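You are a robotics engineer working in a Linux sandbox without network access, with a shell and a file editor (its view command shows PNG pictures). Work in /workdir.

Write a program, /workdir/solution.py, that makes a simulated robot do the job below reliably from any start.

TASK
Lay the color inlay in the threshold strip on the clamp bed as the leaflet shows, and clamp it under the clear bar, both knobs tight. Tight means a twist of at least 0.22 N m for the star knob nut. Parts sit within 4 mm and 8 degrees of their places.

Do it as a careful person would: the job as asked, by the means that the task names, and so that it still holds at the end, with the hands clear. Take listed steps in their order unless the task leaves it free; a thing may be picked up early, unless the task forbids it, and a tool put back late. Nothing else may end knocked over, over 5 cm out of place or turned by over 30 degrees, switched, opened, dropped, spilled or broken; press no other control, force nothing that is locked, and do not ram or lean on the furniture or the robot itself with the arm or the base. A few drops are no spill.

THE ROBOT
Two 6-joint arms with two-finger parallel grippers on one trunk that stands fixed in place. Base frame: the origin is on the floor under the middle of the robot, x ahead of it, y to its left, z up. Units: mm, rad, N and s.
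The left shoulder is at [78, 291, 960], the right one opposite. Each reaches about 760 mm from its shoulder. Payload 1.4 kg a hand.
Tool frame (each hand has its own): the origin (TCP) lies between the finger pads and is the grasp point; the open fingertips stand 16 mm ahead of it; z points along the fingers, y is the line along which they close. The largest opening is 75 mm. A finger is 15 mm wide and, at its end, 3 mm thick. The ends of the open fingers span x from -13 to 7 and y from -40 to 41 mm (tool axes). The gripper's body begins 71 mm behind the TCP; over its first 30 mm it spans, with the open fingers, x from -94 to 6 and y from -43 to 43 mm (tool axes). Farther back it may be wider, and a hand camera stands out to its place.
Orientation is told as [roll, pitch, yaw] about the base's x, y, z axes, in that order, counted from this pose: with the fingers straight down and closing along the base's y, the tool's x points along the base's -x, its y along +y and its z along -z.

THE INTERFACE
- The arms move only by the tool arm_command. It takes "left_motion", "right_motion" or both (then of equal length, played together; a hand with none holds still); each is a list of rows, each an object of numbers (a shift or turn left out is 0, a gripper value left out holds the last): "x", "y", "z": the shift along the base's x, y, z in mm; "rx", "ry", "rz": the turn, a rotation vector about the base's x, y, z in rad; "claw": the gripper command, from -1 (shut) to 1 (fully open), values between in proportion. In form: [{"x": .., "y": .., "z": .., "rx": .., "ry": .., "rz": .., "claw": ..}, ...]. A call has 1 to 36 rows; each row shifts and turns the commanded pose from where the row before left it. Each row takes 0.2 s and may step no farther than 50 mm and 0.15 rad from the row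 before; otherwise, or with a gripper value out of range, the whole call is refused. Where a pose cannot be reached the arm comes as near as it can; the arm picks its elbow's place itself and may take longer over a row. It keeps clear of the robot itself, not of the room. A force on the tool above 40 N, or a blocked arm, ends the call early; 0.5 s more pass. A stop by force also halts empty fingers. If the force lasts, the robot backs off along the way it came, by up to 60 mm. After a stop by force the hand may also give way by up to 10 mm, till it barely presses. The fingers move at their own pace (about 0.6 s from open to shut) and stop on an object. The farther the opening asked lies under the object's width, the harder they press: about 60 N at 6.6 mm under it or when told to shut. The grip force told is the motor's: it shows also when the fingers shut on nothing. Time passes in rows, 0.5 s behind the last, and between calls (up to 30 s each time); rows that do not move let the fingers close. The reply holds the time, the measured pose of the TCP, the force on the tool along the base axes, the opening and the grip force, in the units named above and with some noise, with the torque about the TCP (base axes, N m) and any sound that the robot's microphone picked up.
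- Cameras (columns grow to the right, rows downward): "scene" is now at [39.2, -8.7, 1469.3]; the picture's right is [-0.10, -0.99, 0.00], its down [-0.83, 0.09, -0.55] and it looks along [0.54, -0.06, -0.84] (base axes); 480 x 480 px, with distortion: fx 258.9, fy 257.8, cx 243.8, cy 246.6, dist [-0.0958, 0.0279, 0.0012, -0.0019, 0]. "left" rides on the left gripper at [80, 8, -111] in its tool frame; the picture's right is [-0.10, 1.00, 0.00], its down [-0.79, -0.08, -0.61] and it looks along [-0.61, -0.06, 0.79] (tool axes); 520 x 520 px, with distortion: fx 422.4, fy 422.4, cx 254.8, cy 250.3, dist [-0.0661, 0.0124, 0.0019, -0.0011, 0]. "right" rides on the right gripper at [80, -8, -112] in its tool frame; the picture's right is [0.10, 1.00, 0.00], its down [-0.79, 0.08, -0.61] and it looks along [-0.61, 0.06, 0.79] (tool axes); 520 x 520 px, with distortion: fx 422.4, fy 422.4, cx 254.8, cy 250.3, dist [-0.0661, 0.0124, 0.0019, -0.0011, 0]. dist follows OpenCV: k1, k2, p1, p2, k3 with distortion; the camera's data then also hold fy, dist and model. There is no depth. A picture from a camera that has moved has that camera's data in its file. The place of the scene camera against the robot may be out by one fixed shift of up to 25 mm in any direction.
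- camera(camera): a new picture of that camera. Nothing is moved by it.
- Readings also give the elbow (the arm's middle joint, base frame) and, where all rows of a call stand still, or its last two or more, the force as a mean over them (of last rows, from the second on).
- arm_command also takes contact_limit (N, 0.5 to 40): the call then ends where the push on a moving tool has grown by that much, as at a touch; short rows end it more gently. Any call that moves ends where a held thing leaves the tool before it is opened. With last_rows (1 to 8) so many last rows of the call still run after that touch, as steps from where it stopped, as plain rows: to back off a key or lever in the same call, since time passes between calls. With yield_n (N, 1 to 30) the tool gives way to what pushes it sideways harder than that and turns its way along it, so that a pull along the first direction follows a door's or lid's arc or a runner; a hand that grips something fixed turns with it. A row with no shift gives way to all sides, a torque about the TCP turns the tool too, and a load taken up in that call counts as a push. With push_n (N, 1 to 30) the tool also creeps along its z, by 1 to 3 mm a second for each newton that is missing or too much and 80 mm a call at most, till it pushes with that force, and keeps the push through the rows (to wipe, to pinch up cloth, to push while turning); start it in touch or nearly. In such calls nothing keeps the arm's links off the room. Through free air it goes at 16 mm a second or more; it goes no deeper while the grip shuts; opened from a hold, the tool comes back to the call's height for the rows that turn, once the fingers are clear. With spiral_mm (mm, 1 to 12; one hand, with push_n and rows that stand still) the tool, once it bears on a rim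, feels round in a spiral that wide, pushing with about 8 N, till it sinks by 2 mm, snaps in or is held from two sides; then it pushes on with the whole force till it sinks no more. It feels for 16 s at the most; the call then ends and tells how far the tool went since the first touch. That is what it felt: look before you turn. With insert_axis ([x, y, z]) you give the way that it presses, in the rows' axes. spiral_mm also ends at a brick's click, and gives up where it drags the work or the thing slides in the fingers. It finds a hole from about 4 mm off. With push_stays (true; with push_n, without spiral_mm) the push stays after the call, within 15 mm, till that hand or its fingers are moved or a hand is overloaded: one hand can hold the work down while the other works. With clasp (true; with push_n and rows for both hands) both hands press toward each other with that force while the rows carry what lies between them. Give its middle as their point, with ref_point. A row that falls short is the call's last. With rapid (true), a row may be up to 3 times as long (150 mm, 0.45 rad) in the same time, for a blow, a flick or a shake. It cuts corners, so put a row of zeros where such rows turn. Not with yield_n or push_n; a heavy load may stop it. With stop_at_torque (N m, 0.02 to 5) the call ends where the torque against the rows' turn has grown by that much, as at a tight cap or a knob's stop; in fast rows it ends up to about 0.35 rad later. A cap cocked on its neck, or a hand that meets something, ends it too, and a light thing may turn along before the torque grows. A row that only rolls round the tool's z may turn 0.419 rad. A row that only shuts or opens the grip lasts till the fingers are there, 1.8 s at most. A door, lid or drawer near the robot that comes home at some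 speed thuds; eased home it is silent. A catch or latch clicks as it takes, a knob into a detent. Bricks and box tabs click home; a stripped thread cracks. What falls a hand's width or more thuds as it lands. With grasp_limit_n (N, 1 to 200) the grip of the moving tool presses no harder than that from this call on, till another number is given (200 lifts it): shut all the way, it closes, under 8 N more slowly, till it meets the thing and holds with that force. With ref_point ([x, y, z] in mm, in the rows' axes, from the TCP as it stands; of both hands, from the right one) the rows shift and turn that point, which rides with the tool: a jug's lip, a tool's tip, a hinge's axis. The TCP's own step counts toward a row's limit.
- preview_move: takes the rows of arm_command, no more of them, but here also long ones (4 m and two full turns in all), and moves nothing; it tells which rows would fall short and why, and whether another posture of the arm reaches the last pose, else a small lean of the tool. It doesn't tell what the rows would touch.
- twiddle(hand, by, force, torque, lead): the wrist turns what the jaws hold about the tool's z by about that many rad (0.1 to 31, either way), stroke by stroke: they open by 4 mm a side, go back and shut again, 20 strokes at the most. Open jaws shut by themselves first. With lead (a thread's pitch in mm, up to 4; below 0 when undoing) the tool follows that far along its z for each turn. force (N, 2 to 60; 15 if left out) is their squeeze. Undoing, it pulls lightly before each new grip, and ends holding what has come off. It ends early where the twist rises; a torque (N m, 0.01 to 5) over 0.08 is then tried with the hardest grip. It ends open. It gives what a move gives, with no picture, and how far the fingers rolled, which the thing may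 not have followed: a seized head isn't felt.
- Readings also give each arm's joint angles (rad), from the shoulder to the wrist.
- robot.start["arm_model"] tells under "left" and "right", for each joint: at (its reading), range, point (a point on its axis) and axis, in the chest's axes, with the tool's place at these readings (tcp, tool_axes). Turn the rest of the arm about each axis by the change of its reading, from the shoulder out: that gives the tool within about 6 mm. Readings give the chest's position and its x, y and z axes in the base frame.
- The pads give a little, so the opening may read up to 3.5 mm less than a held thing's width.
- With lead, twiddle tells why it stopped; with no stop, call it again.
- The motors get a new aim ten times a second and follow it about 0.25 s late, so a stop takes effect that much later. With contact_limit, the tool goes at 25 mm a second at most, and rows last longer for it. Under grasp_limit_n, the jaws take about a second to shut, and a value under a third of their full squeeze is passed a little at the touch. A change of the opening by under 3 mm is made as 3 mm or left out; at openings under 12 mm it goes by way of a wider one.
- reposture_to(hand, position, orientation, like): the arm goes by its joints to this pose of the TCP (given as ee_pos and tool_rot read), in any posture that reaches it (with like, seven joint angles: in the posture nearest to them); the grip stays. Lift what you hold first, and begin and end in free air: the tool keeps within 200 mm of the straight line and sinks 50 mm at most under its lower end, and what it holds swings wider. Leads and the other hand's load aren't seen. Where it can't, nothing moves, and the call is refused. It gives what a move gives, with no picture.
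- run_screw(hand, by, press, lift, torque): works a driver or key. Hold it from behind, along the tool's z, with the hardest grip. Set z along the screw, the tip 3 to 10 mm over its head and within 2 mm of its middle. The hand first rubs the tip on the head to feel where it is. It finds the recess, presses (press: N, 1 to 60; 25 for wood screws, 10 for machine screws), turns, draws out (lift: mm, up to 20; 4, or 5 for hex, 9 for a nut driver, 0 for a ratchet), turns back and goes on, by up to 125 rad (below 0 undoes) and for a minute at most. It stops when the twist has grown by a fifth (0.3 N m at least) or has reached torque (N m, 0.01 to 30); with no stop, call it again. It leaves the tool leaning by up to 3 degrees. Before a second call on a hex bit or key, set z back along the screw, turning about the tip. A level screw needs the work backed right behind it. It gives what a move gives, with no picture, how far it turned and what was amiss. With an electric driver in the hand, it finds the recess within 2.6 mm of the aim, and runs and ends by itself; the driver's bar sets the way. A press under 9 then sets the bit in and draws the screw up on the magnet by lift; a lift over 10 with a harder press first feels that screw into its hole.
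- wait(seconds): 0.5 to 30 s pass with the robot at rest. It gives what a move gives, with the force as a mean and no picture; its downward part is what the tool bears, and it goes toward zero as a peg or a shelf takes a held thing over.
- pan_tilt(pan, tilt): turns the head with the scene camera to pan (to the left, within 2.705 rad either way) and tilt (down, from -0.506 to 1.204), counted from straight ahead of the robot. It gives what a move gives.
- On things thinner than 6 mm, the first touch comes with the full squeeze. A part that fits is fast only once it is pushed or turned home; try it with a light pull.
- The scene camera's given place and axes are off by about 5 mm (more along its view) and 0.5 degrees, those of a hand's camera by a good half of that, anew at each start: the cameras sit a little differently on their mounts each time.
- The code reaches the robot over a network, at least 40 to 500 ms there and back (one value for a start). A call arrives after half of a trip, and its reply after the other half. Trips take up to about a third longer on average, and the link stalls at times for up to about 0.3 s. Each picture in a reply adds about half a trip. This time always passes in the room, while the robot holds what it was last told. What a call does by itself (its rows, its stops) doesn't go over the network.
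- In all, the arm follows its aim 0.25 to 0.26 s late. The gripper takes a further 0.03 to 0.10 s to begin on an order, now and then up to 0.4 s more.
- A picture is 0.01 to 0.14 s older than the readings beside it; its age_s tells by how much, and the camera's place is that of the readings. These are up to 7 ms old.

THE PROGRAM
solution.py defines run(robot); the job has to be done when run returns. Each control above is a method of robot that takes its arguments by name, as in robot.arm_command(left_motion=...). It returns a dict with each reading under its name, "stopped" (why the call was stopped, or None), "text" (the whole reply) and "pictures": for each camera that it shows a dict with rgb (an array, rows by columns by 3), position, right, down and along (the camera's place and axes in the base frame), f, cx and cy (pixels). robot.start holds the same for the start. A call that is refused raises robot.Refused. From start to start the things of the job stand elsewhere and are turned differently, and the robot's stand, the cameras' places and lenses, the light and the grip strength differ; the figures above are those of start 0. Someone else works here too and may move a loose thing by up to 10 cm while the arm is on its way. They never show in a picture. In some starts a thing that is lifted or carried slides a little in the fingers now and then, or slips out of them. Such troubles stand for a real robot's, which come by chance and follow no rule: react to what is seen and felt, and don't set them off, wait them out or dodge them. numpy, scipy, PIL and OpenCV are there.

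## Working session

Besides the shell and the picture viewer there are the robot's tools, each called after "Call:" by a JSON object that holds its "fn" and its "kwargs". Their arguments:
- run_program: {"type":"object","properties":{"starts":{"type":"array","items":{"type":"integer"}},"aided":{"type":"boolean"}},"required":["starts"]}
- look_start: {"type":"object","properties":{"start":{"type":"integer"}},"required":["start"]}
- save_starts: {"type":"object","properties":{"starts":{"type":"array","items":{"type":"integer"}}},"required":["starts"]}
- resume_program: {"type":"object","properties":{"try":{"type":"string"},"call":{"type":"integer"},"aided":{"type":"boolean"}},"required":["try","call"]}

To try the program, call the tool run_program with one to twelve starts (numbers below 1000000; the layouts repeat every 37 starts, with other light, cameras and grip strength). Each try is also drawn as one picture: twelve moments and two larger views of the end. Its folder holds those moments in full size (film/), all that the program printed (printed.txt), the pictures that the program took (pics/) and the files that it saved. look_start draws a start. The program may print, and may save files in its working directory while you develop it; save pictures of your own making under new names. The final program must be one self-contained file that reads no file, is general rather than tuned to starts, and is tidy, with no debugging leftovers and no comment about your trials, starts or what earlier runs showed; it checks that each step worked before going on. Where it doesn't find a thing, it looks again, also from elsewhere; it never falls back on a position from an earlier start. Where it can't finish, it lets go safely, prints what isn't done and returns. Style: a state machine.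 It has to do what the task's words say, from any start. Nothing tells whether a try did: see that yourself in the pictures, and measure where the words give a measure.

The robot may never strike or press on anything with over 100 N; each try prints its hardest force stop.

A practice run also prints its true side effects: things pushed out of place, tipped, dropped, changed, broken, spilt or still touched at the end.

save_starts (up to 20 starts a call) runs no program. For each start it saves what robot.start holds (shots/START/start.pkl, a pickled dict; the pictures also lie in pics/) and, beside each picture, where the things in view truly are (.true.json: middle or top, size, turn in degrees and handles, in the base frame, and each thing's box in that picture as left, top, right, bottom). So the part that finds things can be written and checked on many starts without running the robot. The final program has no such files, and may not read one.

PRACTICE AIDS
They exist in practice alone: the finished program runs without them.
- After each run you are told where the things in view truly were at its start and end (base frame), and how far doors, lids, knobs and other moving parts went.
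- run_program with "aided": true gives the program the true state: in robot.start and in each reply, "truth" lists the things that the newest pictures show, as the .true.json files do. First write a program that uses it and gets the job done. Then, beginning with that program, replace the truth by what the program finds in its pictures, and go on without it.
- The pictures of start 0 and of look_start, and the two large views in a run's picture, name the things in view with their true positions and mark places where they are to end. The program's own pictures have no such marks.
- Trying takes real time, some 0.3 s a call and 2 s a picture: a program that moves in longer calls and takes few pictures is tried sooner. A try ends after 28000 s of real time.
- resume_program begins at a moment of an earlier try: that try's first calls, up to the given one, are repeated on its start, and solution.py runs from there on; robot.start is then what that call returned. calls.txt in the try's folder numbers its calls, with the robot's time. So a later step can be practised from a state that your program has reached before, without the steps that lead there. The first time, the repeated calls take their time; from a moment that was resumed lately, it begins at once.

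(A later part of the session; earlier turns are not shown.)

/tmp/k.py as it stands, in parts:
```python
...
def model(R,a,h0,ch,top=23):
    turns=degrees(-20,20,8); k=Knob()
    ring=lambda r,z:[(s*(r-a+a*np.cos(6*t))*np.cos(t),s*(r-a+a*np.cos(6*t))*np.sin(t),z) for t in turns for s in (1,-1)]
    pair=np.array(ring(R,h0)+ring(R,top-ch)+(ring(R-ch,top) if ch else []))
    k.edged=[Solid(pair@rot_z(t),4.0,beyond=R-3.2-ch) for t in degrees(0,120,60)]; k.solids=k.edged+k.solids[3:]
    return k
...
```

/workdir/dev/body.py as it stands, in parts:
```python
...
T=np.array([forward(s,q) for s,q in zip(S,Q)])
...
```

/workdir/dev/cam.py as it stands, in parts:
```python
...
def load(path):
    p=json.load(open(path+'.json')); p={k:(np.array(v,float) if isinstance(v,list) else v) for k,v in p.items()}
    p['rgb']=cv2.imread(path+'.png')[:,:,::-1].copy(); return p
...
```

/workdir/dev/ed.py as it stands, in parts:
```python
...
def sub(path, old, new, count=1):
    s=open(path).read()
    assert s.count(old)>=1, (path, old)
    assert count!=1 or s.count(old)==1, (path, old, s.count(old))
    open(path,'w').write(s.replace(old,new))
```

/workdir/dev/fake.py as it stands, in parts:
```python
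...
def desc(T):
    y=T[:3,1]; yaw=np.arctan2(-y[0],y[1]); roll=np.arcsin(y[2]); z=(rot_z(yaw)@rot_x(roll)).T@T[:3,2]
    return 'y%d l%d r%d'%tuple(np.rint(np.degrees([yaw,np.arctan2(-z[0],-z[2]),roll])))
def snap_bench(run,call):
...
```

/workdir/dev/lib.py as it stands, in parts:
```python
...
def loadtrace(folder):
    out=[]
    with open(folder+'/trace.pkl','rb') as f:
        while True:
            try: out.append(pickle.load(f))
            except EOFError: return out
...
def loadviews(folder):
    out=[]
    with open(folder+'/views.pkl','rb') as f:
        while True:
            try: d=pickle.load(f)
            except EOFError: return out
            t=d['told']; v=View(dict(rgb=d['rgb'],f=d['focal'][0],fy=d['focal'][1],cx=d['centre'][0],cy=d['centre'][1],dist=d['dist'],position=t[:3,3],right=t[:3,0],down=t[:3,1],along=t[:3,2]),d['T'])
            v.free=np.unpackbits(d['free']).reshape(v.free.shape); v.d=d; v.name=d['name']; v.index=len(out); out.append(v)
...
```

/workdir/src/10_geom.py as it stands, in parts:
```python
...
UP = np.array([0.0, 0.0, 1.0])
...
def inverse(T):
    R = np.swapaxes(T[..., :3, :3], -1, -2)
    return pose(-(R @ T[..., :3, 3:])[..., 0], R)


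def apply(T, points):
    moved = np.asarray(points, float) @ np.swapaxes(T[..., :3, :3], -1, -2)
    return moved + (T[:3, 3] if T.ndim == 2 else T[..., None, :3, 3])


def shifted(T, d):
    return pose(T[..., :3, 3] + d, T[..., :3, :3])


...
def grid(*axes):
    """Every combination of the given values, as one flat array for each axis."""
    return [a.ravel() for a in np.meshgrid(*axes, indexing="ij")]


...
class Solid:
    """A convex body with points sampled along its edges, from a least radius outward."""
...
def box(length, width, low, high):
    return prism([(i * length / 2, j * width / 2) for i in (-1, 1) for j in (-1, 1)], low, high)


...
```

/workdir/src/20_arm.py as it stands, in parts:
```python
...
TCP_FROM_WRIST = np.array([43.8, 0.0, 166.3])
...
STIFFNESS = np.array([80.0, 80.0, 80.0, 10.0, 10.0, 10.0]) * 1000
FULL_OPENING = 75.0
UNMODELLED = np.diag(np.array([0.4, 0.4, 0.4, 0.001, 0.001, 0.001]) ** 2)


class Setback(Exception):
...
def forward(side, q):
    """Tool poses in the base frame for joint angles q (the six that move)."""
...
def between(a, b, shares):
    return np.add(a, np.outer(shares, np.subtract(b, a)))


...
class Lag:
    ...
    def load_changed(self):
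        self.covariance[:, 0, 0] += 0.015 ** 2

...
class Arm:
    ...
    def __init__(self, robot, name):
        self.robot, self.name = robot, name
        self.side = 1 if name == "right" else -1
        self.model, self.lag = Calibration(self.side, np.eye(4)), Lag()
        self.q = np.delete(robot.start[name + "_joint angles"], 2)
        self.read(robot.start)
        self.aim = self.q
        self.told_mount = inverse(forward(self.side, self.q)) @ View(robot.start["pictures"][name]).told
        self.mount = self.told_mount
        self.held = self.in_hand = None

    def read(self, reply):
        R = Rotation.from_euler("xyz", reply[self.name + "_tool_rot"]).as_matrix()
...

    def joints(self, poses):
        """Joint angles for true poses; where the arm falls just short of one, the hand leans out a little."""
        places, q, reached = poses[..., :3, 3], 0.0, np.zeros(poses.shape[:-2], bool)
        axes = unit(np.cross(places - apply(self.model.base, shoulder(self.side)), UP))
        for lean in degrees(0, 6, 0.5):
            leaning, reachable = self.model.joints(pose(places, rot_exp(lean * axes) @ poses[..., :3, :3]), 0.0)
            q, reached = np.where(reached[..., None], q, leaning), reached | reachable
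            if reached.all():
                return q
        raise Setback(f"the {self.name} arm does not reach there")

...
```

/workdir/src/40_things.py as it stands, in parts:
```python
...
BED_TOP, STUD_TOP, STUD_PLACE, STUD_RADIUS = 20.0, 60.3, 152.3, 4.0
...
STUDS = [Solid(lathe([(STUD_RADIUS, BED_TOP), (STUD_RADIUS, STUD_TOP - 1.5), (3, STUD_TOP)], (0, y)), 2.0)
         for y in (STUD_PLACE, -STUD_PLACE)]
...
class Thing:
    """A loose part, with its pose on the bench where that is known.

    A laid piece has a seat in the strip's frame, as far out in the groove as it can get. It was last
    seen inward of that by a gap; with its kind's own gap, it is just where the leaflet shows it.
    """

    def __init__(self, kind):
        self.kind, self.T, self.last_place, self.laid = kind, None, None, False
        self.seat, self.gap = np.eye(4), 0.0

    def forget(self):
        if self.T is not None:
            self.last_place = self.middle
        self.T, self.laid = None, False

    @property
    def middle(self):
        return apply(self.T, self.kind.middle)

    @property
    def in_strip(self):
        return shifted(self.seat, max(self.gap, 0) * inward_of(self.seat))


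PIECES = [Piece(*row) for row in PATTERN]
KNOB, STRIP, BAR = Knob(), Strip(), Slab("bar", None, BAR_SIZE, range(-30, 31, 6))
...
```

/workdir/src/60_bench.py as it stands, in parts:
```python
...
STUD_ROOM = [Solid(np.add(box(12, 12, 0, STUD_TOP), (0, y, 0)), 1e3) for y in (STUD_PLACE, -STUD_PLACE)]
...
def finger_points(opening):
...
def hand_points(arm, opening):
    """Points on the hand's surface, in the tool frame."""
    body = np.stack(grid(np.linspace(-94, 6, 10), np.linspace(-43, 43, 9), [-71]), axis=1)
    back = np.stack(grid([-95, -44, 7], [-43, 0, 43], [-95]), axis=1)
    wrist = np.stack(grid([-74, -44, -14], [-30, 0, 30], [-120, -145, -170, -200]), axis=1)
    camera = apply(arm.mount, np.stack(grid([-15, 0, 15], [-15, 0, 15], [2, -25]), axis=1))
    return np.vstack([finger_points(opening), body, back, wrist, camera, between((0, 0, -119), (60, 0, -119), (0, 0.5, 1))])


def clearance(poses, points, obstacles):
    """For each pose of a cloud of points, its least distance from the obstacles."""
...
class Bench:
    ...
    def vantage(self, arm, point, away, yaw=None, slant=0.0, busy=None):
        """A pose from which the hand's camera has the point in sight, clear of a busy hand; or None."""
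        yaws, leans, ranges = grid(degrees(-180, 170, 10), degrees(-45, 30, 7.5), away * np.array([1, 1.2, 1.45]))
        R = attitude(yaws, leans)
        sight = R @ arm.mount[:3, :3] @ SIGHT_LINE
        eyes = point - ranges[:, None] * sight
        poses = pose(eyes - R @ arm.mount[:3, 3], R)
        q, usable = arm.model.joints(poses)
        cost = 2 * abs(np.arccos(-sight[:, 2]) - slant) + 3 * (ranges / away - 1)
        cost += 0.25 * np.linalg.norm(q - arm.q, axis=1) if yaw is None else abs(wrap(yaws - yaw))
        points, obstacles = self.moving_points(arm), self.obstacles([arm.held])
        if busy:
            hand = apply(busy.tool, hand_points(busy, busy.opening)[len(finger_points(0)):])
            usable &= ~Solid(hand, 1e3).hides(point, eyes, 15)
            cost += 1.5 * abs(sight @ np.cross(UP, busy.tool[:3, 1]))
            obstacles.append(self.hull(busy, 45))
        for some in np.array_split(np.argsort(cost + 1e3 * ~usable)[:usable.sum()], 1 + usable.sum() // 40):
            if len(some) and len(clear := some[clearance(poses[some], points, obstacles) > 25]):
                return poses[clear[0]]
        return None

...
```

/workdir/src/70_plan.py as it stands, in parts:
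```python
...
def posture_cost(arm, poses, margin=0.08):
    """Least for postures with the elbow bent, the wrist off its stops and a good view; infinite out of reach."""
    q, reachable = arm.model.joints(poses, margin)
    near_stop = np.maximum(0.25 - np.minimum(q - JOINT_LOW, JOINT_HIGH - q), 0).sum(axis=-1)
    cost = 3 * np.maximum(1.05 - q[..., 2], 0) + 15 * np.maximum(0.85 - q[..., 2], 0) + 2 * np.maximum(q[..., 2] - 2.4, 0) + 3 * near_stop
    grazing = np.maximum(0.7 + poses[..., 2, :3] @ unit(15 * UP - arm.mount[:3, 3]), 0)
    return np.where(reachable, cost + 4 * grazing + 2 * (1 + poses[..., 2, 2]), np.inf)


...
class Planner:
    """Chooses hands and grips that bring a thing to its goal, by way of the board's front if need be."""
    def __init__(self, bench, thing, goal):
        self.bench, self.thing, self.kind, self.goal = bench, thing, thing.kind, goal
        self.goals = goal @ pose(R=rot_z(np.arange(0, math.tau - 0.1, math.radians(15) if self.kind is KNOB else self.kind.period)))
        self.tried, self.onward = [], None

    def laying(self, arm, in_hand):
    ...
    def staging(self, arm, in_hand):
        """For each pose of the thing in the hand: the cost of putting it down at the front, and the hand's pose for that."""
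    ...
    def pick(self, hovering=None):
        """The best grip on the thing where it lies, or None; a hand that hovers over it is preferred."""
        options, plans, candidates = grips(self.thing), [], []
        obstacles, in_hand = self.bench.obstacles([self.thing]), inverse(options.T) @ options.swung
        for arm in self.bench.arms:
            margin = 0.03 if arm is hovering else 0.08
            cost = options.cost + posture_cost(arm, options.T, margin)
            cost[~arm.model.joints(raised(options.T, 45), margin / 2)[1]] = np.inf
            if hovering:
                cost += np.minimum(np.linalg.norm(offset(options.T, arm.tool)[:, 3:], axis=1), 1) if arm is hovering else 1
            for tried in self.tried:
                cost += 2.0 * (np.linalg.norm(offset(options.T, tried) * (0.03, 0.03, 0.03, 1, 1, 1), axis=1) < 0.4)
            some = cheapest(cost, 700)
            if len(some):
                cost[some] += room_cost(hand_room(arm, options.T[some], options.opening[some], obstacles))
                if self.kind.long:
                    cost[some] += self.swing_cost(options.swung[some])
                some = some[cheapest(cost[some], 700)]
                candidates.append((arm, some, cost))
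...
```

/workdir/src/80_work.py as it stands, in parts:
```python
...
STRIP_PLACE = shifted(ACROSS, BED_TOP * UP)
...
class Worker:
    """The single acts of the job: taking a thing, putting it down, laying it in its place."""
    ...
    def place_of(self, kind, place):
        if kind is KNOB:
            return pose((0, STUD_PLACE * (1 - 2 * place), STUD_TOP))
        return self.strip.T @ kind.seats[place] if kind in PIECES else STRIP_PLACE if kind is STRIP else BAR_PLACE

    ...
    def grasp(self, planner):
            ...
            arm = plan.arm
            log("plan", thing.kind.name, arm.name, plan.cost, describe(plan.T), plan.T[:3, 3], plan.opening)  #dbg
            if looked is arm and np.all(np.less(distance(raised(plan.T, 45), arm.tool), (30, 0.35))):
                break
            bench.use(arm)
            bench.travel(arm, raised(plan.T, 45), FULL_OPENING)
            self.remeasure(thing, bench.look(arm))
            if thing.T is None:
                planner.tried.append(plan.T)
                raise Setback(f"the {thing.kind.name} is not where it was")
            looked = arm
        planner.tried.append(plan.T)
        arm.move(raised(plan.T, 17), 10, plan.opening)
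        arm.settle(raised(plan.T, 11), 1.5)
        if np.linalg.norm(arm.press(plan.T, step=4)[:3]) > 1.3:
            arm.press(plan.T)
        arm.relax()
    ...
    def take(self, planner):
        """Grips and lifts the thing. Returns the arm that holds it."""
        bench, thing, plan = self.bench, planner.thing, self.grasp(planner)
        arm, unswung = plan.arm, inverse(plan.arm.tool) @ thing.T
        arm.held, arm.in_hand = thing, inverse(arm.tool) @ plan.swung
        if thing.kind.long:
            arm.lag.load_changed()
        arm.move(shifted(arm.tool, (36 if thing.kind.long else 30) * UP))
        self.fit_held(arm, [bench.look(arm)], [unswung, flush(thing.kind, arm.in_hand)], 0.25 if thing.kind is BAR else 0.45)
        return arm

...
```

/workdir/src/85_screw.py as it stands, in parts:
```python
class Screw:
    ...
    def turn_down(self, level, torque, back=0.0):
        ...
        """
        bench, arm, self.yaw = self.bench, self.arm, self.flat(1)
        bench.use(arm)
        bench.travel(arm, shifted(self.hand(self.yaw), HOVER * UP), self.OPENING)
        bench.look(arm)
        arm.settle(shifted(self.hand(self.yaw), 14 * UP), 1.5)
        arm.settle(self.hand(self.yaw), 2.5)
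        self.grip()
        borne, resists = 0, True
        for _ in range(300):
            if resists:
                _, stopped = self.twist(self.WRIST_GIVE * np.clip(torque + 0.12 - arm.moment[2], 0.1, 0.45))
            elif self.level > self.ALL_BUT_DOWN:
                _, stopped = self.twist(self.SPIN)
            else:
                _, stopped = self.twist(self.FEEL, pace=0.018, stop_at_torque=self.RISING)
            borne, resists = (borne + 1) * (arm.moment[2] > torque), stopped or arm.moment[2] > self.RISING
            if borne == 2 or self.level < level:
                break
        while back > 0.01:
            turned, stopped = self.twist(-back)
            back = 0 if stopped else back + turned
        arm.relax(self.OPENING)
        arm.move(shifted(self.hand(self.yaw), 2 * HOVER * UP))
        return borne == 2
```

View /tmp/m.png

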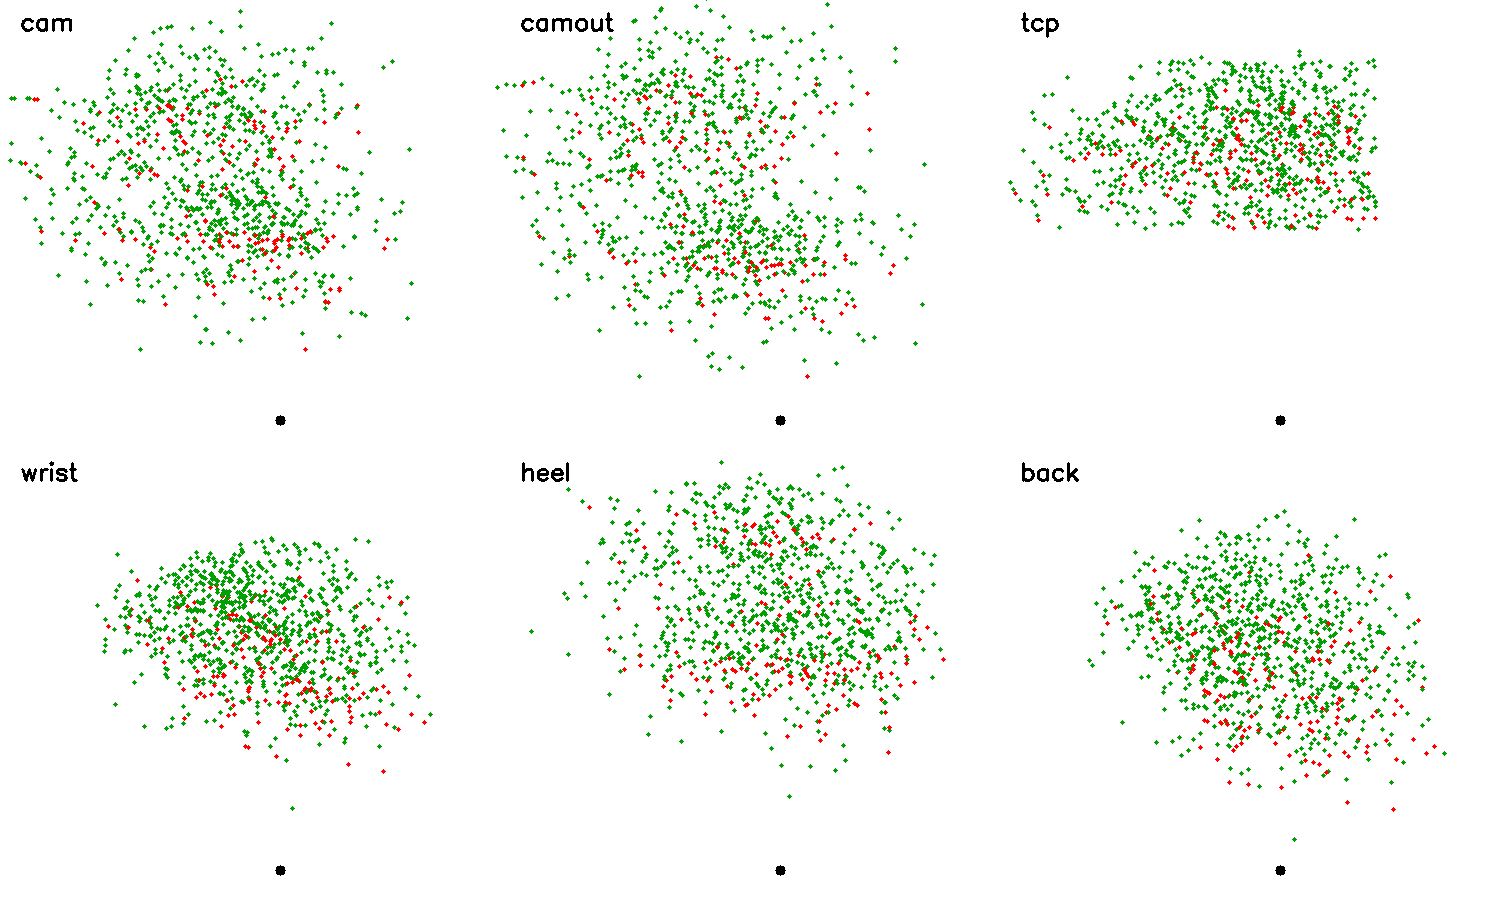

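```bash
cd /workdir && cat > /tmp/b3.py <<'EOF'
__name__='x'
exec(open('/workdir/dev/body.py').read())
from scipy.optimize import differential_evolution
cands={'cam':(80,0,-111),'wrist':-TCP_FROM_WRIST,'heel':(-94,0,-71)}
img=np.full((500,1500,3),255,np.uint8)
for k,(n,p) in enumerate(cands.items()):
    P=apply(T,[p])[:,0]
    for w,y in zip(P,Y): cv2.circle(img,(int(k*500+w[0]*1.1),int(480-(w[2]-750)*1.4)),2,(0,0,255) if y else (0,160,0),-1)
    cv2.putText(img,n,(k*500+20,30),0,0.8,(0,0,0),2)
cv2.imwrite('/tmp/m.png',img)
# fit: spheres on the hand against a box
P=apply(T,[(80,0,-111),-TCP_FROM_WRIST,(-44,0,-71),(-94,0,-71),(0,0,0)])
def gap(x):
    front,low,high,half=x[:4]
    d=np.stack([P[...,0]-front,np.maximum(low-P[...,2],P[...,2]-high),abs(P[...,1])-half],-1)
    return (np.linalg.norm(np.maximum(d,0),axis=-1)+np.minimum(d.max(-1),0)-x[4:]).min(1)
def loss(x): return np.logaddexp(0,np.where(Y,1,-1)*gap(x)/4).sum()
r=differential_evolution(loss,[(60,200),(600,960),(880,1100),(50,450)]+[(-20,70)]*5,seed=1,maxiter=150,tol=1e-3)
g=gap(r.x); print(r.x,r.fun,'missed',((g>0)&(Y==1)).sum(),'false',((g<0)&(Y==0)).sum(),np.sort(g[Y==1])[-25:],np.sort(g[Y==0])[:12])
EOF
python3 /tmp/b3.py
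```

```text
[197.4 613.5 880.  250.7 -13.4  -3.9  29.8 -20.  -10. ] 216.7624909606637 missed 53 false 42 [ 5.3  5.3  6.3  6.4  6.5  7.   7.1  7.1  7.4  7.4  7.8  8.1  8.3  8.7  8.9  9.3  9.3  9.8  9.8 10.1 10.2 10.3 10.4 10.5 15.3] [-24.6 -17.9 -16.6 -16.4 -12.2  -9.9  -9.8  -9.2  -8.7  -8.5  -7.7  -7.4]
```

View /tmp/m.png

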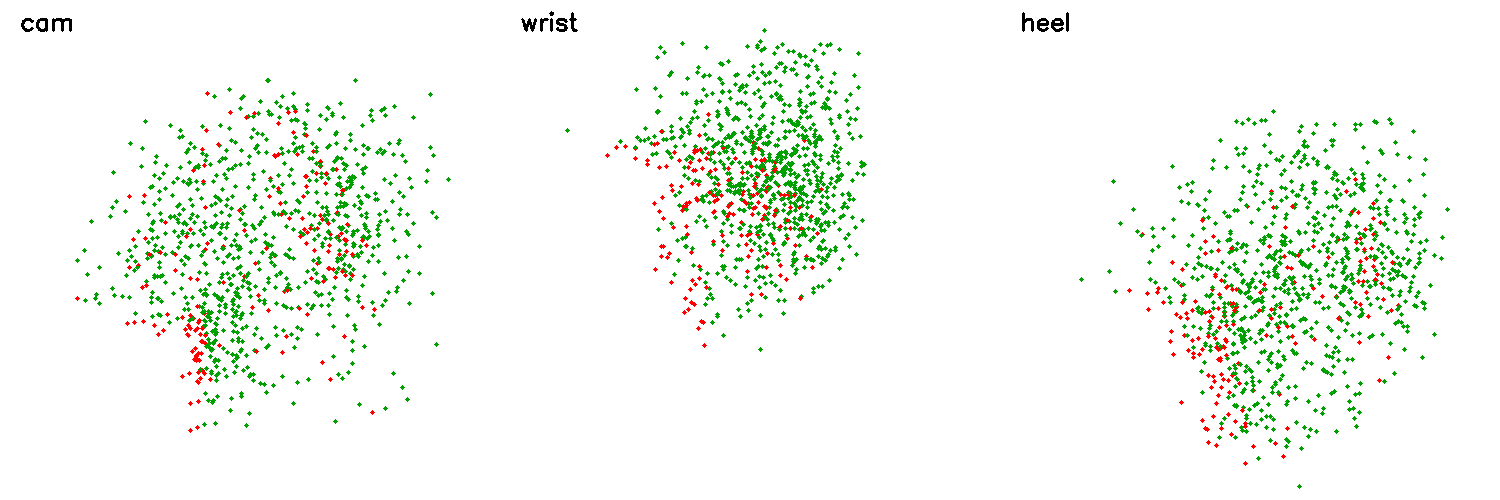

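```bash
cd /workdir && cat > /tmp/b4.py <<'EOF'
__name__='x'
exec(open('/workdir/dev/body.py').read())
from scipy.optimize import differential_evolution
def fit(points):
    P=apply(T,points); n=len(points)
    def gap(x):
        front,high=x[:2]
        d=np.stack([P[...,0]-front,P[...,2]-high],-1)
        return (np.linalg.norm(np.maximum(d,0),axis=-1)+np.minimum(d.max(-1),0)-x[2:])
    def loss(x): return np.logaddexp(0,np.where(Y,1,-1)*gap(x).min(1)/3).sum()
    r=differential_evolution(loss,[(60,200),(760,920)]+[(-20,130)]*n,seed=1,maxiter=200,tol=1e-3)
    g=gap(r.x).min(1); print(points,'\n',r.x,round(r.fun),'missed',((g>0)&(Y==1)).sum(),'false',((g<0)&(Y==0)).sum(),np.sort(g[Y==1])[-8:],np.sort(g[Y==0])[:8], np.bincount(gap(r.x).argmin(1)[Y==1],minlength=n))
    return gap,r.x
fit([(80,0,-111),(-44,0,-166),(-44,0,-71),(0,0,0)])
fit([(80,0,-111),(-44,0,-166),(-44,0,-110),(-44,0,-71),(-44,0,-30),(0,0,0)])
fit([(80,0,-111),(-44,0,-110),(-44,0,-50)])
EOF
python3 /tmp/b4.py
```

```text
[(80, 0, -111), (-44, 0, -166), (-44, 0, -71), (0, 0, 0)] 
 [169.7 852.3  15.4  26.1  61.8  20.3] 213 missed 47 false 41 [ 8.2  8.2  8.5  9.5 11.  11.1 11.7 12.7] [-21.5 -17.5 -17.4 -16.5 -12.9 -10.7 -10.7 -10. ] [ 47   8 113   3]
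[(80, 0, -111), (-44, 0, -166), (-44, 0, -110), (-44, 0, -71), (-44, 0, -30), (0, 0, 0)] 
 [169.7 852.3  15.4  26.1 -15.1  61.8  -1.7  20.3] 213 missed 47 false 41 [ 8.2  8.2  8.5  9.5 11.  11.1 11.7 12.7] [-21.5 -17.5 -17.4 -16.5 -12.9 -10.7 -10.7 -10. ] [ 47   8   0 113   0   3]
[(80, 0, -111), (-44, 0, -110), (-44, 0, -50)] 
 [166.9 839.4  23.1  48.3  65.6] 277 missed 56 false 50 [10.9 11.2 12.2 13.1 13.5 14.8 17.2 30.8] [-23.  -22.1 -17.4 -14.8 -13.9 -13.8 -13.  -11.4] [ 47  20 104]
```

```bash
cd /workdir && cat > /tmp/b5.py <<'EOF'
__name__='x'
exec(open('/workdir/dev/body.py').read())
import types
tr=loadviews('runs/044_start25'); arms={}
for v in tr:
    if 'mount' in v: arms[v['name']]=types.SimpleNamespace(mount=v['mount'])
H={1:hand_points(arms['right'],45),-1:hand_points(arms['left'],45)}
def gaps(T,S,front,top,half=900):
    B=[(Solid(box(2*front,2*half,0,top),1e3),np.eye(4))]; g=np.zeros(len(T))
    for s in (1,-1): g[S==s]=clearance(T[S==s],H[s],B)
    return g
for front,top in ((170,850),(175,855),(180,860),(185,865),(190,865),(190,875)):
    g=gaps(T,S,front,top); print(front,top,'blocked gaps top',np.sort(g[Y==1])[-10:],'free inside',(g[Y==0]<0).sum())
g=gaps(T,S,175,855); y=-S*T[:,1,3]
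k=np.argsort(g+1e3*Y)[:8]; print('free deepest',g[k],y[k]); print('blocked y',np.sort(y[Y==1])[-10:])
for d in sorted(glob.glob('runs/044_*')+glob.glob('runs/040_*')):
    t=loadtrace(d); S2=np.array([1 if x['name']=='right' else -1 for x in t]); T2=np.array([forward(s,x['q']) for s,x in zip(S2,t)])
    g=gaps(T2,S2,175,855); k=g.argmin()
    if g[k]<30: print(d,round(g[k],1),T2[k,:3,3],(g<12).sum())
EOF
python3 /tmp/b5.py
```

```text
Traceback (most recent call last):
  File "/tmp/b5.py", line 6, in <module>
    if 'mount' in v: arms[v['name']]=types.SimpleNamespace(mount=v['mount'])
       ^^^^^^^^^^^^
TypeError: argument of type 'View' is not iterable
```

```bash
cd /workdir && python3 - <<'EOF'
s=open('/tmp/b5.py').read()
a=s.index("tr=loadviews"); b=s.index("H={1")
s=s[:a]+'''arms={}
with open('runs/044_start25/views.pkl','rb') as f:
    for _ in range(16):
        v=pickle.load(f)
        if 'mount' in v: arms[v['name']]=types.SimpleNamespace(mount=v['mount'])
'''+s[b:]
open('/tmp/b5.py','w').write(s)
EOF
python3 /tmp/b5.py
```

```text
170 850 blocked gaps top [ 8.2  8.3  8.5 10.1 10.4 10.7 11.2 11.3 11.3 13.1] free inside 48
175 855 blocked gaps top [3.2 3.3 3.5 5.1 5.4 5.7 6.2 6.3 6.3 8.1] free inside 103
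180 860 blocked gaps top [-1.8 -1.7 -1.5  0.1  0.4  0.7  1.2  1.3  1.3  3.1] free inside 186
185 865 blocked gaps top [-6.8 -6.7 -6.5 -4.9 -4.6 -4.3 -3.8 -3.7 -3.7 -1.9] free inside 263
190 865 blocked gaps top [-8.5 -8.  -7.4 -7.4 -6.8 -6.2 -4.4 -4.3 -3.8 -1.9] free inside 302
190 875 blocked gaps top [-15.6 -14.6 -14.3 -13.8 -13.2 -12.9 -12.6 -11.9 -11.5  -9.7] free inside 376
free deepest [-16.3 -15.9 -15.7 -15.6 -15.5 -15.4 -15.2 -15.1] [ -4.1 -76.1 -31.2 -47.2  89.4  -1.2 178.7  14. ]
blocked y [230.2 239.9 243.4 246.6 258.7 288.4 290.4 295.8 302.1 331. ]
runs/040_start15 26.1 [ 321.8 -201.6  770.8] 0
runs/040_start41 14.9 [ 299.4 -103.3  779.1] 0
runs/040_start45 6.5 [ 278.8 -219.2  775.3] 7
runs/040_start50 -2.1 [ 263.1 -510.3  771.2] 7
runs/044_start21 -1.0 [280.5 362.  774.9] 7
runs/044_start22 13.9 [ 254.9 -364.2  769.7] 0
runs/044_start23 7.9 [ 331.5 -245.1  789.3] 7
runs/044_start25 -19.3 [ 289.1 -144.   772.7] 42
runs/044_start26 -5.1 [323.7 -22.  782. ] 15
```

```bash
cd /workdir && cat > /tmp/b6.py <<'EOF'
exec(open('/workdir/dev/lib.py').read())
import types
arms={}
with open('runs/044_start84/views.pkl','rb') as f:
    for _ in range(16):
        v=pickle.load(f)
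        if 'mount' in v: arms[v['name']]=types.SimpleNamespace(mount=v['mount'])
a=arms['right']; tr=loadtrace('runs/044_start84'); T=[x for x in tr if x['call']==523][0]['tool']; print(T[:3,3])
cam=apply(a.mount,np.stack(grid(np.arange(-15,16,3),np.arange(-15,16,3),np.arange(2,-26,-3)),axis=1))
for name,P in (('sparse',hand_points(a,41.6)),('dense cam',cam),('bracket',between((0,0,-119),(60,0,-119),np.linspace(0,1,20)))):
    print(name,[clearance(shifted(T,-d*UP),P,[(s,np.eye(4)) for s in STUD_ROOM]).round(1) for d in (0,9,20)], [clearance(shifted(T,-d*UP),P,[(s,np.eye(4)) for s in STUDS]).round(1) for d in (0,9,20)])
c=apply(T,cam); print(c.min(0),c.max(0)); print('stud top in camera frame',apply(inverse(T@a.mount),[(0,STUD_PLACE,STUD_TOP),(0,-STUD_PLACE,STUD_TOP)]))
EOF
python3 /tmp/b6.py
```

```text
[ 1.7  4.1 69.7]
sparse [np.float64(2.6), np.float64(2.6), np.float64(2.6)] [np.float64(5.6), np.float64(5.6), np.float64(5.6)]
dense cam [np.float64(-4.7), np.float64(-5.5), np.float64(-5.7)] [np.float64(-2.7), np.float64(-3.3), np.float64(-3.7)]
bracket [np.float64(31.2), np.float64(22.2), np.float64(18.9)] [np.float64(35.1), np.float64(30.2), np.float64(24.2)]
[  -8.2 -161.7   53.9] [  25.6 -132.5   87.1]
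stud top in camera frame [[ -4.5 -18.  287.7]
 [  9.8  -9.2 -16.5]]
```

```bash
cd /workdir && python3 - <<'EOF'
exec(open('dev/ed.py').read())
p='src/60_bench.py'
sub(p,'''    camera = apply(arm.mount, np.stack(grid([-15, 0, 15], [-15, 0, 15], [2, -25]), axis=1))
    return np.vstack([finger_points(opening), body, back, wrist, camera, between((0, 0, -119), (60, 0, -119), (0, 0.5, 1))])
''','''    camera = apply(arm.mount, np.stack(grid([-15, -5, 5, 15], [-15, -5, 5, 15], [2, -12, -25]), axis=1))
    bracket = between((0, 0, -119), (60, 0, -119), np.linspace(0, 1, 7))
    return np.vstack([finger_points(opening), body, back, wrist, camera, bracket])
''')
sub(p,'''        cost = 2 * abs(np.arccos(-sight[:, 2]) - slant) + 3 * (ranges / away - 1)
''','''        cost = 2 * abs(np.arccos(-sight[:, 2]) - slant) + 3 * (ranges / away - 1) + arm.crowding(q)
''')
p='src/20_arm.py'
sub(p,'''FULL_OPENING = 75.0
''','''FULL_OPENING = 75.0
STAND_FRONT_TOP = np.array([170.0, 852.0])
HAND_BALLS = np.array([(80, 0, -111, 15), (-44, 0, -166, 26), (-44, 0, -71, 62), (0, 0, 0, 20)], float)
''')
sub(p,'''                arm.lag.load_changed()
            raise Stopped''','''                arm.lag.load_changed()
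                arm.dead_ends += [arm.q] * (f"{arm.name} hand out of reach" in reply["text"])
            raise Stopped''')
sub(p,'''        self.held = self.in_hand = None

    def read''','''        self.held, self.in_hand, self.dead_ends = None, None, []

    def read''')
sub(p,'''    def joints(self, poses):
        """Joint angles for true poses; where''','''    def crowding(self, q):
        """A cost for postures that bring the hand near the robot's own stand, or near where the arm has fallen short."""
        beyond = apply(forward(self.side, q), HAND_BALLS[:, :3])[..., ::2] - STAND_FRONT_TOP
        room = np.linalg.norm(np.maximum(beyond, 0), axis=-1) + np.minimum(beyond.max(axis=-1), 0) - HAND_BALLS[:, 3]
        return 0.4 * np.maximum(16 - room.min(axis=-1), 0) + 4 * sum(abs(q - end).max(axis=-1) < 0.3 for end in self.dead_ends)

    def joints(self, poses):
        """Joint angles for true poses; where''')
p='src/70_plan.py'
sub(p,'''    cost = 3 * np.maximum(1.05 - q[..., 2], 0) + 15 * np.maximum(0.85 - q[..., 2], 0) + 2 * np.maximum(q[..., 2] - 2.4, 0) + 3 * near_stop
''','''    elbow = np.interp(q[..., 2], (0, 0.85, 1.05, 2.4, 3.4), (15.9, 0.6, 0, 0, 2))
''')
sub(p,'''    return np.where(reachable, cost + 4 * grazing + 2 * (1 + poses[..., 2, 2]), np.inf)
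''','''    return np.where(reachable, elbow + 3 * near_stop + 4 * grazing + 2 * (1 + poses[..., 2, 2]) + arm.crowding(q), np.inf)
''')
sub(p,"        self.tried, self.onward = [], None\n","        self.onward = None\n")
sub(p,"for tried in self.tried:","for tried in self.thing.tried:")
p='src/80_work.py'
sub(p,"planner.tried.append","thing.tried.append",2)
p='src/40_things.py'
sub(p,'''        self.seat, self.gap = np.eye(4), 0.0
''','''        self.seat, self.gap, self.tried = np.eye(4), 0.0, []
''')
sub(p,'''    """A loose part, with its pose on the bench where that is known.
''','''    """A loose part, with its pose on the bench where that is known and the grips that were tried on it.
''')
p='src/85_screw.py'
sub(p,'''        borne, resists = 0, True
        for _ in range(300):
            if resists:
''','''        borne, nudges = 0, 1
        for _ in range(300):
            if nudges:
''')
sub(p,'''            borne, resists = (borne + 1) * (arm.moment[2] > torque), stopped or arm.moment[2] > self.RISING
''','''            borne = (borne + 1) * (arm.moment[2] > torque)
            nudges = 4 if stopped else max(nudges - 1, int(arm.moment[2] > self.RISING))
''')
EOF
grep -n "\.tried\|tilt(" src/*.py | grep -v '#dbg' | cut -c1-140; cat dev/fake.py | head -50; sed -n '/def set_down/,/self.release/p' src/80_work.py
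```

```text
src/10_geom.py:90:def tilt(T):
src/40_things.py:144:        self.seat, self.gap, self.tried = np.eye(4), 0.0, []
src/60_bench.py:136:                self.robot.pan_tilt(pan=head[0], tilt=head[1])
src/70_plan.py:197:            for tried in self.thing.tried:
src/80_work.py:69:                thing.tried.append(plan.T)
src/80_work.py:72:        thing.tried.append(plan.T)
exec(open('/workdir/dev/lib.py').read())
QUIET[0]=True
_v=loadviews('/workdir/runs/009_start0'); MOUNTS={x.name:x.d['mount'] for x in _v[1:]}
KN={'star':KNOB,'grooved':STRIP,'clear':BAR,**{p.colour:p for p in PIECES}}
def fake_bench(s):
    class R: start=pickle.load(open(f'/workdir/shots/{s}/start.pkl','rb'))
    b=Bench(R)
    for a in b.arms: a.mount=MOUNTS[a.name]; a.model=Calibration(a.side,inverse(pose([*BEDS[s],752])))
    for t in truth(s):
        n=t['name'].split()[0]
        if n not in KN: continue
        k=KN[n]; th=[x for x in b.all_of(k) if x.T is None][0]
        yaw=np.radians(t['yaw']+(180 if n in('brown','green','black') else 0))
        if t['tilt']<60: T,_=lyings(k,t['p']*[1,1,0],[0],[yaw],degrees(3,46,1))
        else: T,_=lyings(k,t['p']*[1,1,0],range(1,len(k.rests)),yaw+degrees(-30,30,3),[])
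        sc=np.array([abs(np.degrees(tilt(x))-t['tilt'])+abs(apply(x,k.middle)[2]-t['p'][2]) for x in T])
        th.T=T[sc.argmin()]
    return b
def desc(T):
    y=T[:3,1]; yaw=np.arctan2(-y[0],y[1]); roll=np.arcsin(y[2]); z=(rot_z(yaw)@rot_x(roll)).T@T[:3,2]
    return 'y%d l%d r%d'%tuple(np.rint(np.degrees([yaw,np.arctan2(-z[0],-z[2]),roll])))
def snap_bench(run,call):
    s=int(run.split('start')[1]); b=fake_bench(s%37)
    with open(f'/workdir/runs/{run}/snaps.pkl','rb') as f:
        while True:
            n,d=pickle.load(f)
            if n==call: break
    b.bed_redness,b.light=d["red"],d.get("light") or {k:(w,w@TINT-0.02,240.) for k,w in d["wood"].items()}
    for t,x in zip(b.things,d["things"]): t.__dict__.update(x)
    for a,x in zip(b.arms,d["arms"]):
        a.model.__dict__.update(x["model"]); a.lag.__dict__.update(x["lag"]); a.__dict__.update(x["own"]); a.held=None if x["held"] is None else b.things[x["held"]]
    return b
    def set_down(self, arm):
        """Lowers the held thing over the front of the board till it touches, and lets go."""
        with contextlib.suppress(Setback):
            self.bench.travel(arm, pose((STAGE[0][0], arm.tool[1, 3], STUD_TOP + 60), arm.tool[:3, :3]))
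        with contextlib.suppress(Setback):
            while arm.tool[2, 3] > TABLE and arm.press(shifted(arm.tool, -12 * UP))[2] < 5:
                pass
        self.release(arm)
```

```bash
cd /workdir && sed -i "s/b=fake_bench(s%37)/b=fake_bench(s%37 if s%37<20 else 0)/" dev/fake.py && cat > /tmp/t7.py <<'EOF'
exec(open('/workdir/dev/fake.py').read())
def room(arm,T):
    q=arm.model.joints(T)[0]; beyond=apply(forward(arm.side,q),HAND_BALLS[:,:3])[...,::2]-STAND_FRONT_TOP
    return round((np.linalg.norm(np.maximum(beyond,0),axis=-1)+np.minimum(beyond.max(-1),0)-HAND_BALLS[:,3]).min())
b=snap_bench('044_start25',226); w=Worker(b); arm=b.arms[1]; th=arm.held
pl=Planner(b,th,w.place_of(th.kind,0)); c,P=pl.staging(arm,arm.in_hand[None]); print('stage',c,desc(P[0]),P[0][:3,3],room(arm,P[0]))
b=snap_bench('044_start84',515); th=[t for t in b.things if t.kind is PIECES[4]]
for t in th:
    p=Planner(b,t,t.T).pick(); print('slide',round(p.cost,1),p.arm.name,desc(p.T),p.T[:3,3])
def first_call(run):
    with open(f'/workdir/runs/{run}/snaps.pkl','rb') as f: return pickle.load(f)[0]
for s in (25,21,22,26):
    run=f'044_start{s}'; b=snap_bench(run,first_call(run)); w=Worker(b); 
    for t in b.things:
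        if t.T is None or t.middle[0]+b.arms[0].model.base[0,3]*-1>330: continue
        goal=STRIP_PLACE if t.kind is STRIP else STRIP_PLACE@t.kind.seats[int(t.middle[1]<0)] if t.kind in PIECES else w.place_of(t.kind,int(t.middle[1]<0))
        t0=time.time(); p=Planner(b,t,goal).pick()
        print(s,t.kind.name,np.rint(t.middle),*([round(p.cost,1),p.arm.name,desc(p.T),'room',room(p.arm,p.T)] if p else ['NONE']),round(time.time()-t0,1))
EOF
timeout 550 python3 /tmp/t7.py
```

```text
stage [2.7] y105 l-36 r0 [-119.8  -53.2   18.8] 65
slide 9.2 right y-90 l36 r0 [-0.6 13.6 54.3]
slide 5.1 right y-90 l36 r0 [ -0.6 -12.8  52.6]
25 strip [-142.   33.    5.] 0.0 right y92 l0 r0 room 36 0.9
25 pink piece [-153.  355.    6.] 0.5 left y62 l0 r0 room 51 0.2
25 blue piece [-118.  258.    6.] 0.8 left y-20 l-12 r0 room 24 0.3
25 brown piece [-145. -387.    6.] 0.0 right y-20 l0 r0 room 25 0.7
25 knob [-127. -449.   -1.] 0.0 right y-77 l0 r0 room 66 0.5
21 strip [-132.  -82.    5.] 0.0 right y93 l0 r0 room 51 1.3
21 blue piece [-154.  305.    6.] 0.4 left y21 l-6 r0 room 18 0.3
21 black piece [-160. -434.   -6.] 0.0 right y-27 l6 r0 room 27 0.2
21 pink piece [-137.  389.    6.] 0.0 left y47 l0 r0 room 58 0.3
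21 green piece [-185. -375.    3.] 5.8 right y-33 l0 r-5 room 20 1.1
22 brown piece [-189. -339.   -6.] NONE 0.3
22 blue piece [-165. -211.    6.] 0.1 right y55 l-6 r0 room 68 0.3
26 pink piece [-173.  344.    6.] 0.0 left y-30 l0 r0 room 51 0.3
26 brown piece [-159. -201.    6.] 0.1 left y-1 l-12 r0 room 25 0.3
26 knob [-148.  419.   -1.] 0.0 left y71 l0 r0 room 105 0.3
26 knob [-187. -289.    2.] 1.8 right y-69 l-12 r7 room 47 0.8
```

```bash
cd /workdir && for s in 22 24 81 26; do echo "== $s"; grep -v '^     move\|press \[' runs/044_start$s/dbg.txt | grep -B5 -A7 'SETBACK' | cut -c1-130 | head -30; done
```

```text
== 22
STATE CHOOSE ('brown piece', 0) call 276 t=554 cpu=43 rss=226
STATE FIND ('brown piece', 1) call 276 t=554 cpu=43 rss=226
STATE TAKE ('brown piece', 1) call 276 t=554 cpu=43 rss=226
look 61 right (0.98, 43) at [-188.4 -338.1   60.5] moved [-0.1  0.2 -0.1  0.   0.  -0. ]
  tamped [-189.2 -339.4   -0.5] y-30 l0 r0 -0.26
SETBACK no grip on the brown piece is in reach
STATE RECOVER ('brown piece', 1) call 287 t=585 cpu=43 rss=226
STATE CHOOSE ('brown piece', 1) call 290 t=590 cpu=43 rss=226
STATE FIND ('brown piece', 1) call 290 t=590 cpu=43 rss=226
look 62 right (1.0, 188) at [-227.7 -338.1  260. ] moved [-0.4 -0.5 -0.  -0.  -0.2 -0.1]
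  found brown piece 22.34 [-204.9 -339.6   -6. ] -89.72 0.0
STATE TAKE ('brown piece', 1) call 292 t=592 cpu=44 rss=226
plan brown piece right 0.87 y-90 l0 r0 [-204.9 -340.8   10.8] 41.6
--
STATE FETCH ('bar', 0) call 404 t=817 cpu=55 rss=226
clasp 0.7 [-122.    0.    0.] 0.07 ['y0 l0 r-10', 'y180 l0 r7']
look 83 left (1.0, 82) at [ 87.6 186.   80.6] moved [ 0.4  0.7  1.  -0.1 -0.  -0. ]
look 84 right (1.0, 74) at [  89.5 -180.6   79.2] moved [ 0.   0.5  0.3  0.  -0.   0. ]
  way 0 0.32 29 0.14 [104.5  -0.7  -0. ] 0.03
SETBACK the bar is not where it was
STATE RECOVER ('bar', 0) call 408 t=833 cpu=58 rss=226
STATE CHOOSE ('bar', 0) call 410 t=836 cpu=58 rss=226
STATE FIND ('bar', 0) call 410 t=836 cpu=58 rss=226
look 85 right (0.97, 345) at [-32.1  -8.1 235.4] moved [ 0.1  0.  -0.1  0.  -0.  -0. ]
slab bar 1.54 1.57 [105.  54.]
  way 0 1.0 254 0.07 [104.4  54.2   0. ] 0.05
STATE FETCH ('bar', 0) call 413 t=844 cpu=58 rss=226
== 24
plan strip right 1.32 y-82 l24 r0 [-115.5   -2.1   24.2] 72.82
  at grip [-2.5 -1.  -0.3 -0.1  0.2  0.2]
  closed 57.0 [-1.2 -0.2  0.6  0.2  0.5 -0.8]
look 17 right (1.0, 46) at [-123.2   -7.4   50.8] moved [-0.6 -0.  -0.1  0.1  0.1 -0. ]
  held 0.4 49 moved [ 0.4  0.1 -0.8 -0.   0.   2. ] opening 56.7
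SETBACK the strip does not sit in the hand as it should
STATE RECOVER ('strip', 0) call 46 t=111 cpu=22 rss=232
stage 2.58 y-90 l24 r-1 [-123.2  -47.2   24.6] 0.0
look 18 right (0.98, 50) at [-123.3  -51.3   45.7] moved [ 0.2  0.   0.1 -0.  -0.  -0. ]
look 19 right (0.94, 46) at [-125.3  -46.9   65.2] moved [-0.1  0.   0.   0.   0.   0. ]
  way 0 1.0 112 0.21 [-125.2  -44.6    0.2] 0.01
STATE CHOOSE ('strip', 0) call 59 t=131 cpu=23 rss=232
STATE FIND ('strip', 0) call 59 t=131 cpu=23 rss=232
== 81
look 109 right (0.97, 61) at [-127.2  -21.    52.4] moved [-0.3 -0.2  0.1 -0.   0.   0. ]
  held 0.92 44 moved [ 0.6  0.2 -0.5 -0.  -0.   0.1] opening 33.5
  laying cost 1.03
STATE LAY ('bar', 0) call 562 t=1148 cpu=80 rss=224
   STOPPED stopped in row 7 (right hand): the held thing left the tool; the commanded pose is now the measured one
SETBACK a move was stopped in row 7 (right hand): the held thing left the tool; the commanded pose is now the measured one
STATE RECOVER ('bar', 0) call 563 t=1150 cpu=80 rss=224
STATE CHOOSE ('bar', 0) call 565 t=1152 cpu=80 rss=224
STATE FIND ('bar', 0) call 565 t=1152 cpu=80 rss=224
look 110 right (0.95, 486) at [-117.2  -30.7  231.9] moved [ 0.2  0.4  0.3  0.  -0.  -0. ]
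slab bar 1.06 1.57 [-105.    9.]
  way 0 0.98 123 0.05 [-112.     1.2   -0. ] 0.01
STATE FETCH ('bar', 0) call 567 t=1157 cpu=80 rss=224
== 26
  held 1.0 38 moved [ 0.4 -0.4 -0.5 -0.5  1.3 -0.1] opening 29.2
  laying cost 1.15
STATE LAY ('blue piece', 1) call 419 t=847 cpu=52 rss=245
  gap 3.0 0.5 2.22 [-57.9  -1.1 113.7]
   STOPPED stopped in row 11 (right hand): the held thing left the tool; the commanded pose is now the measured one
SETBACK a move was stopped in row 11 (right hand): the held thing left the tool; the commanded pose is now the measured one
STATE RECOVER ('blue piece', 1) call 420 t=850 cpu=52 rss=245
STATE CHOOSE ('blue piece', 1) call 427 t=859 cpu=52 rss=245
STATE FIND ('blue piece', 1) call 427 t=859 cpu=52 rss=245
look 86 right (0.91, 59) at [-103.4 -427.7  135. ] moved [ 1.  -0.5 -0.2 -0.  -0.1 -0.1]
  found blue piece 15.26 [-131.1 -456.9   -1.1] -70.09 90.0
STATE TAKE ('blue piece', 1) call 429 t=864 cpu=52 rss=245
plan blue piece right 7.54 y20 l-12 r-22 [-136.5 -451.1   16.9] 41.6
```

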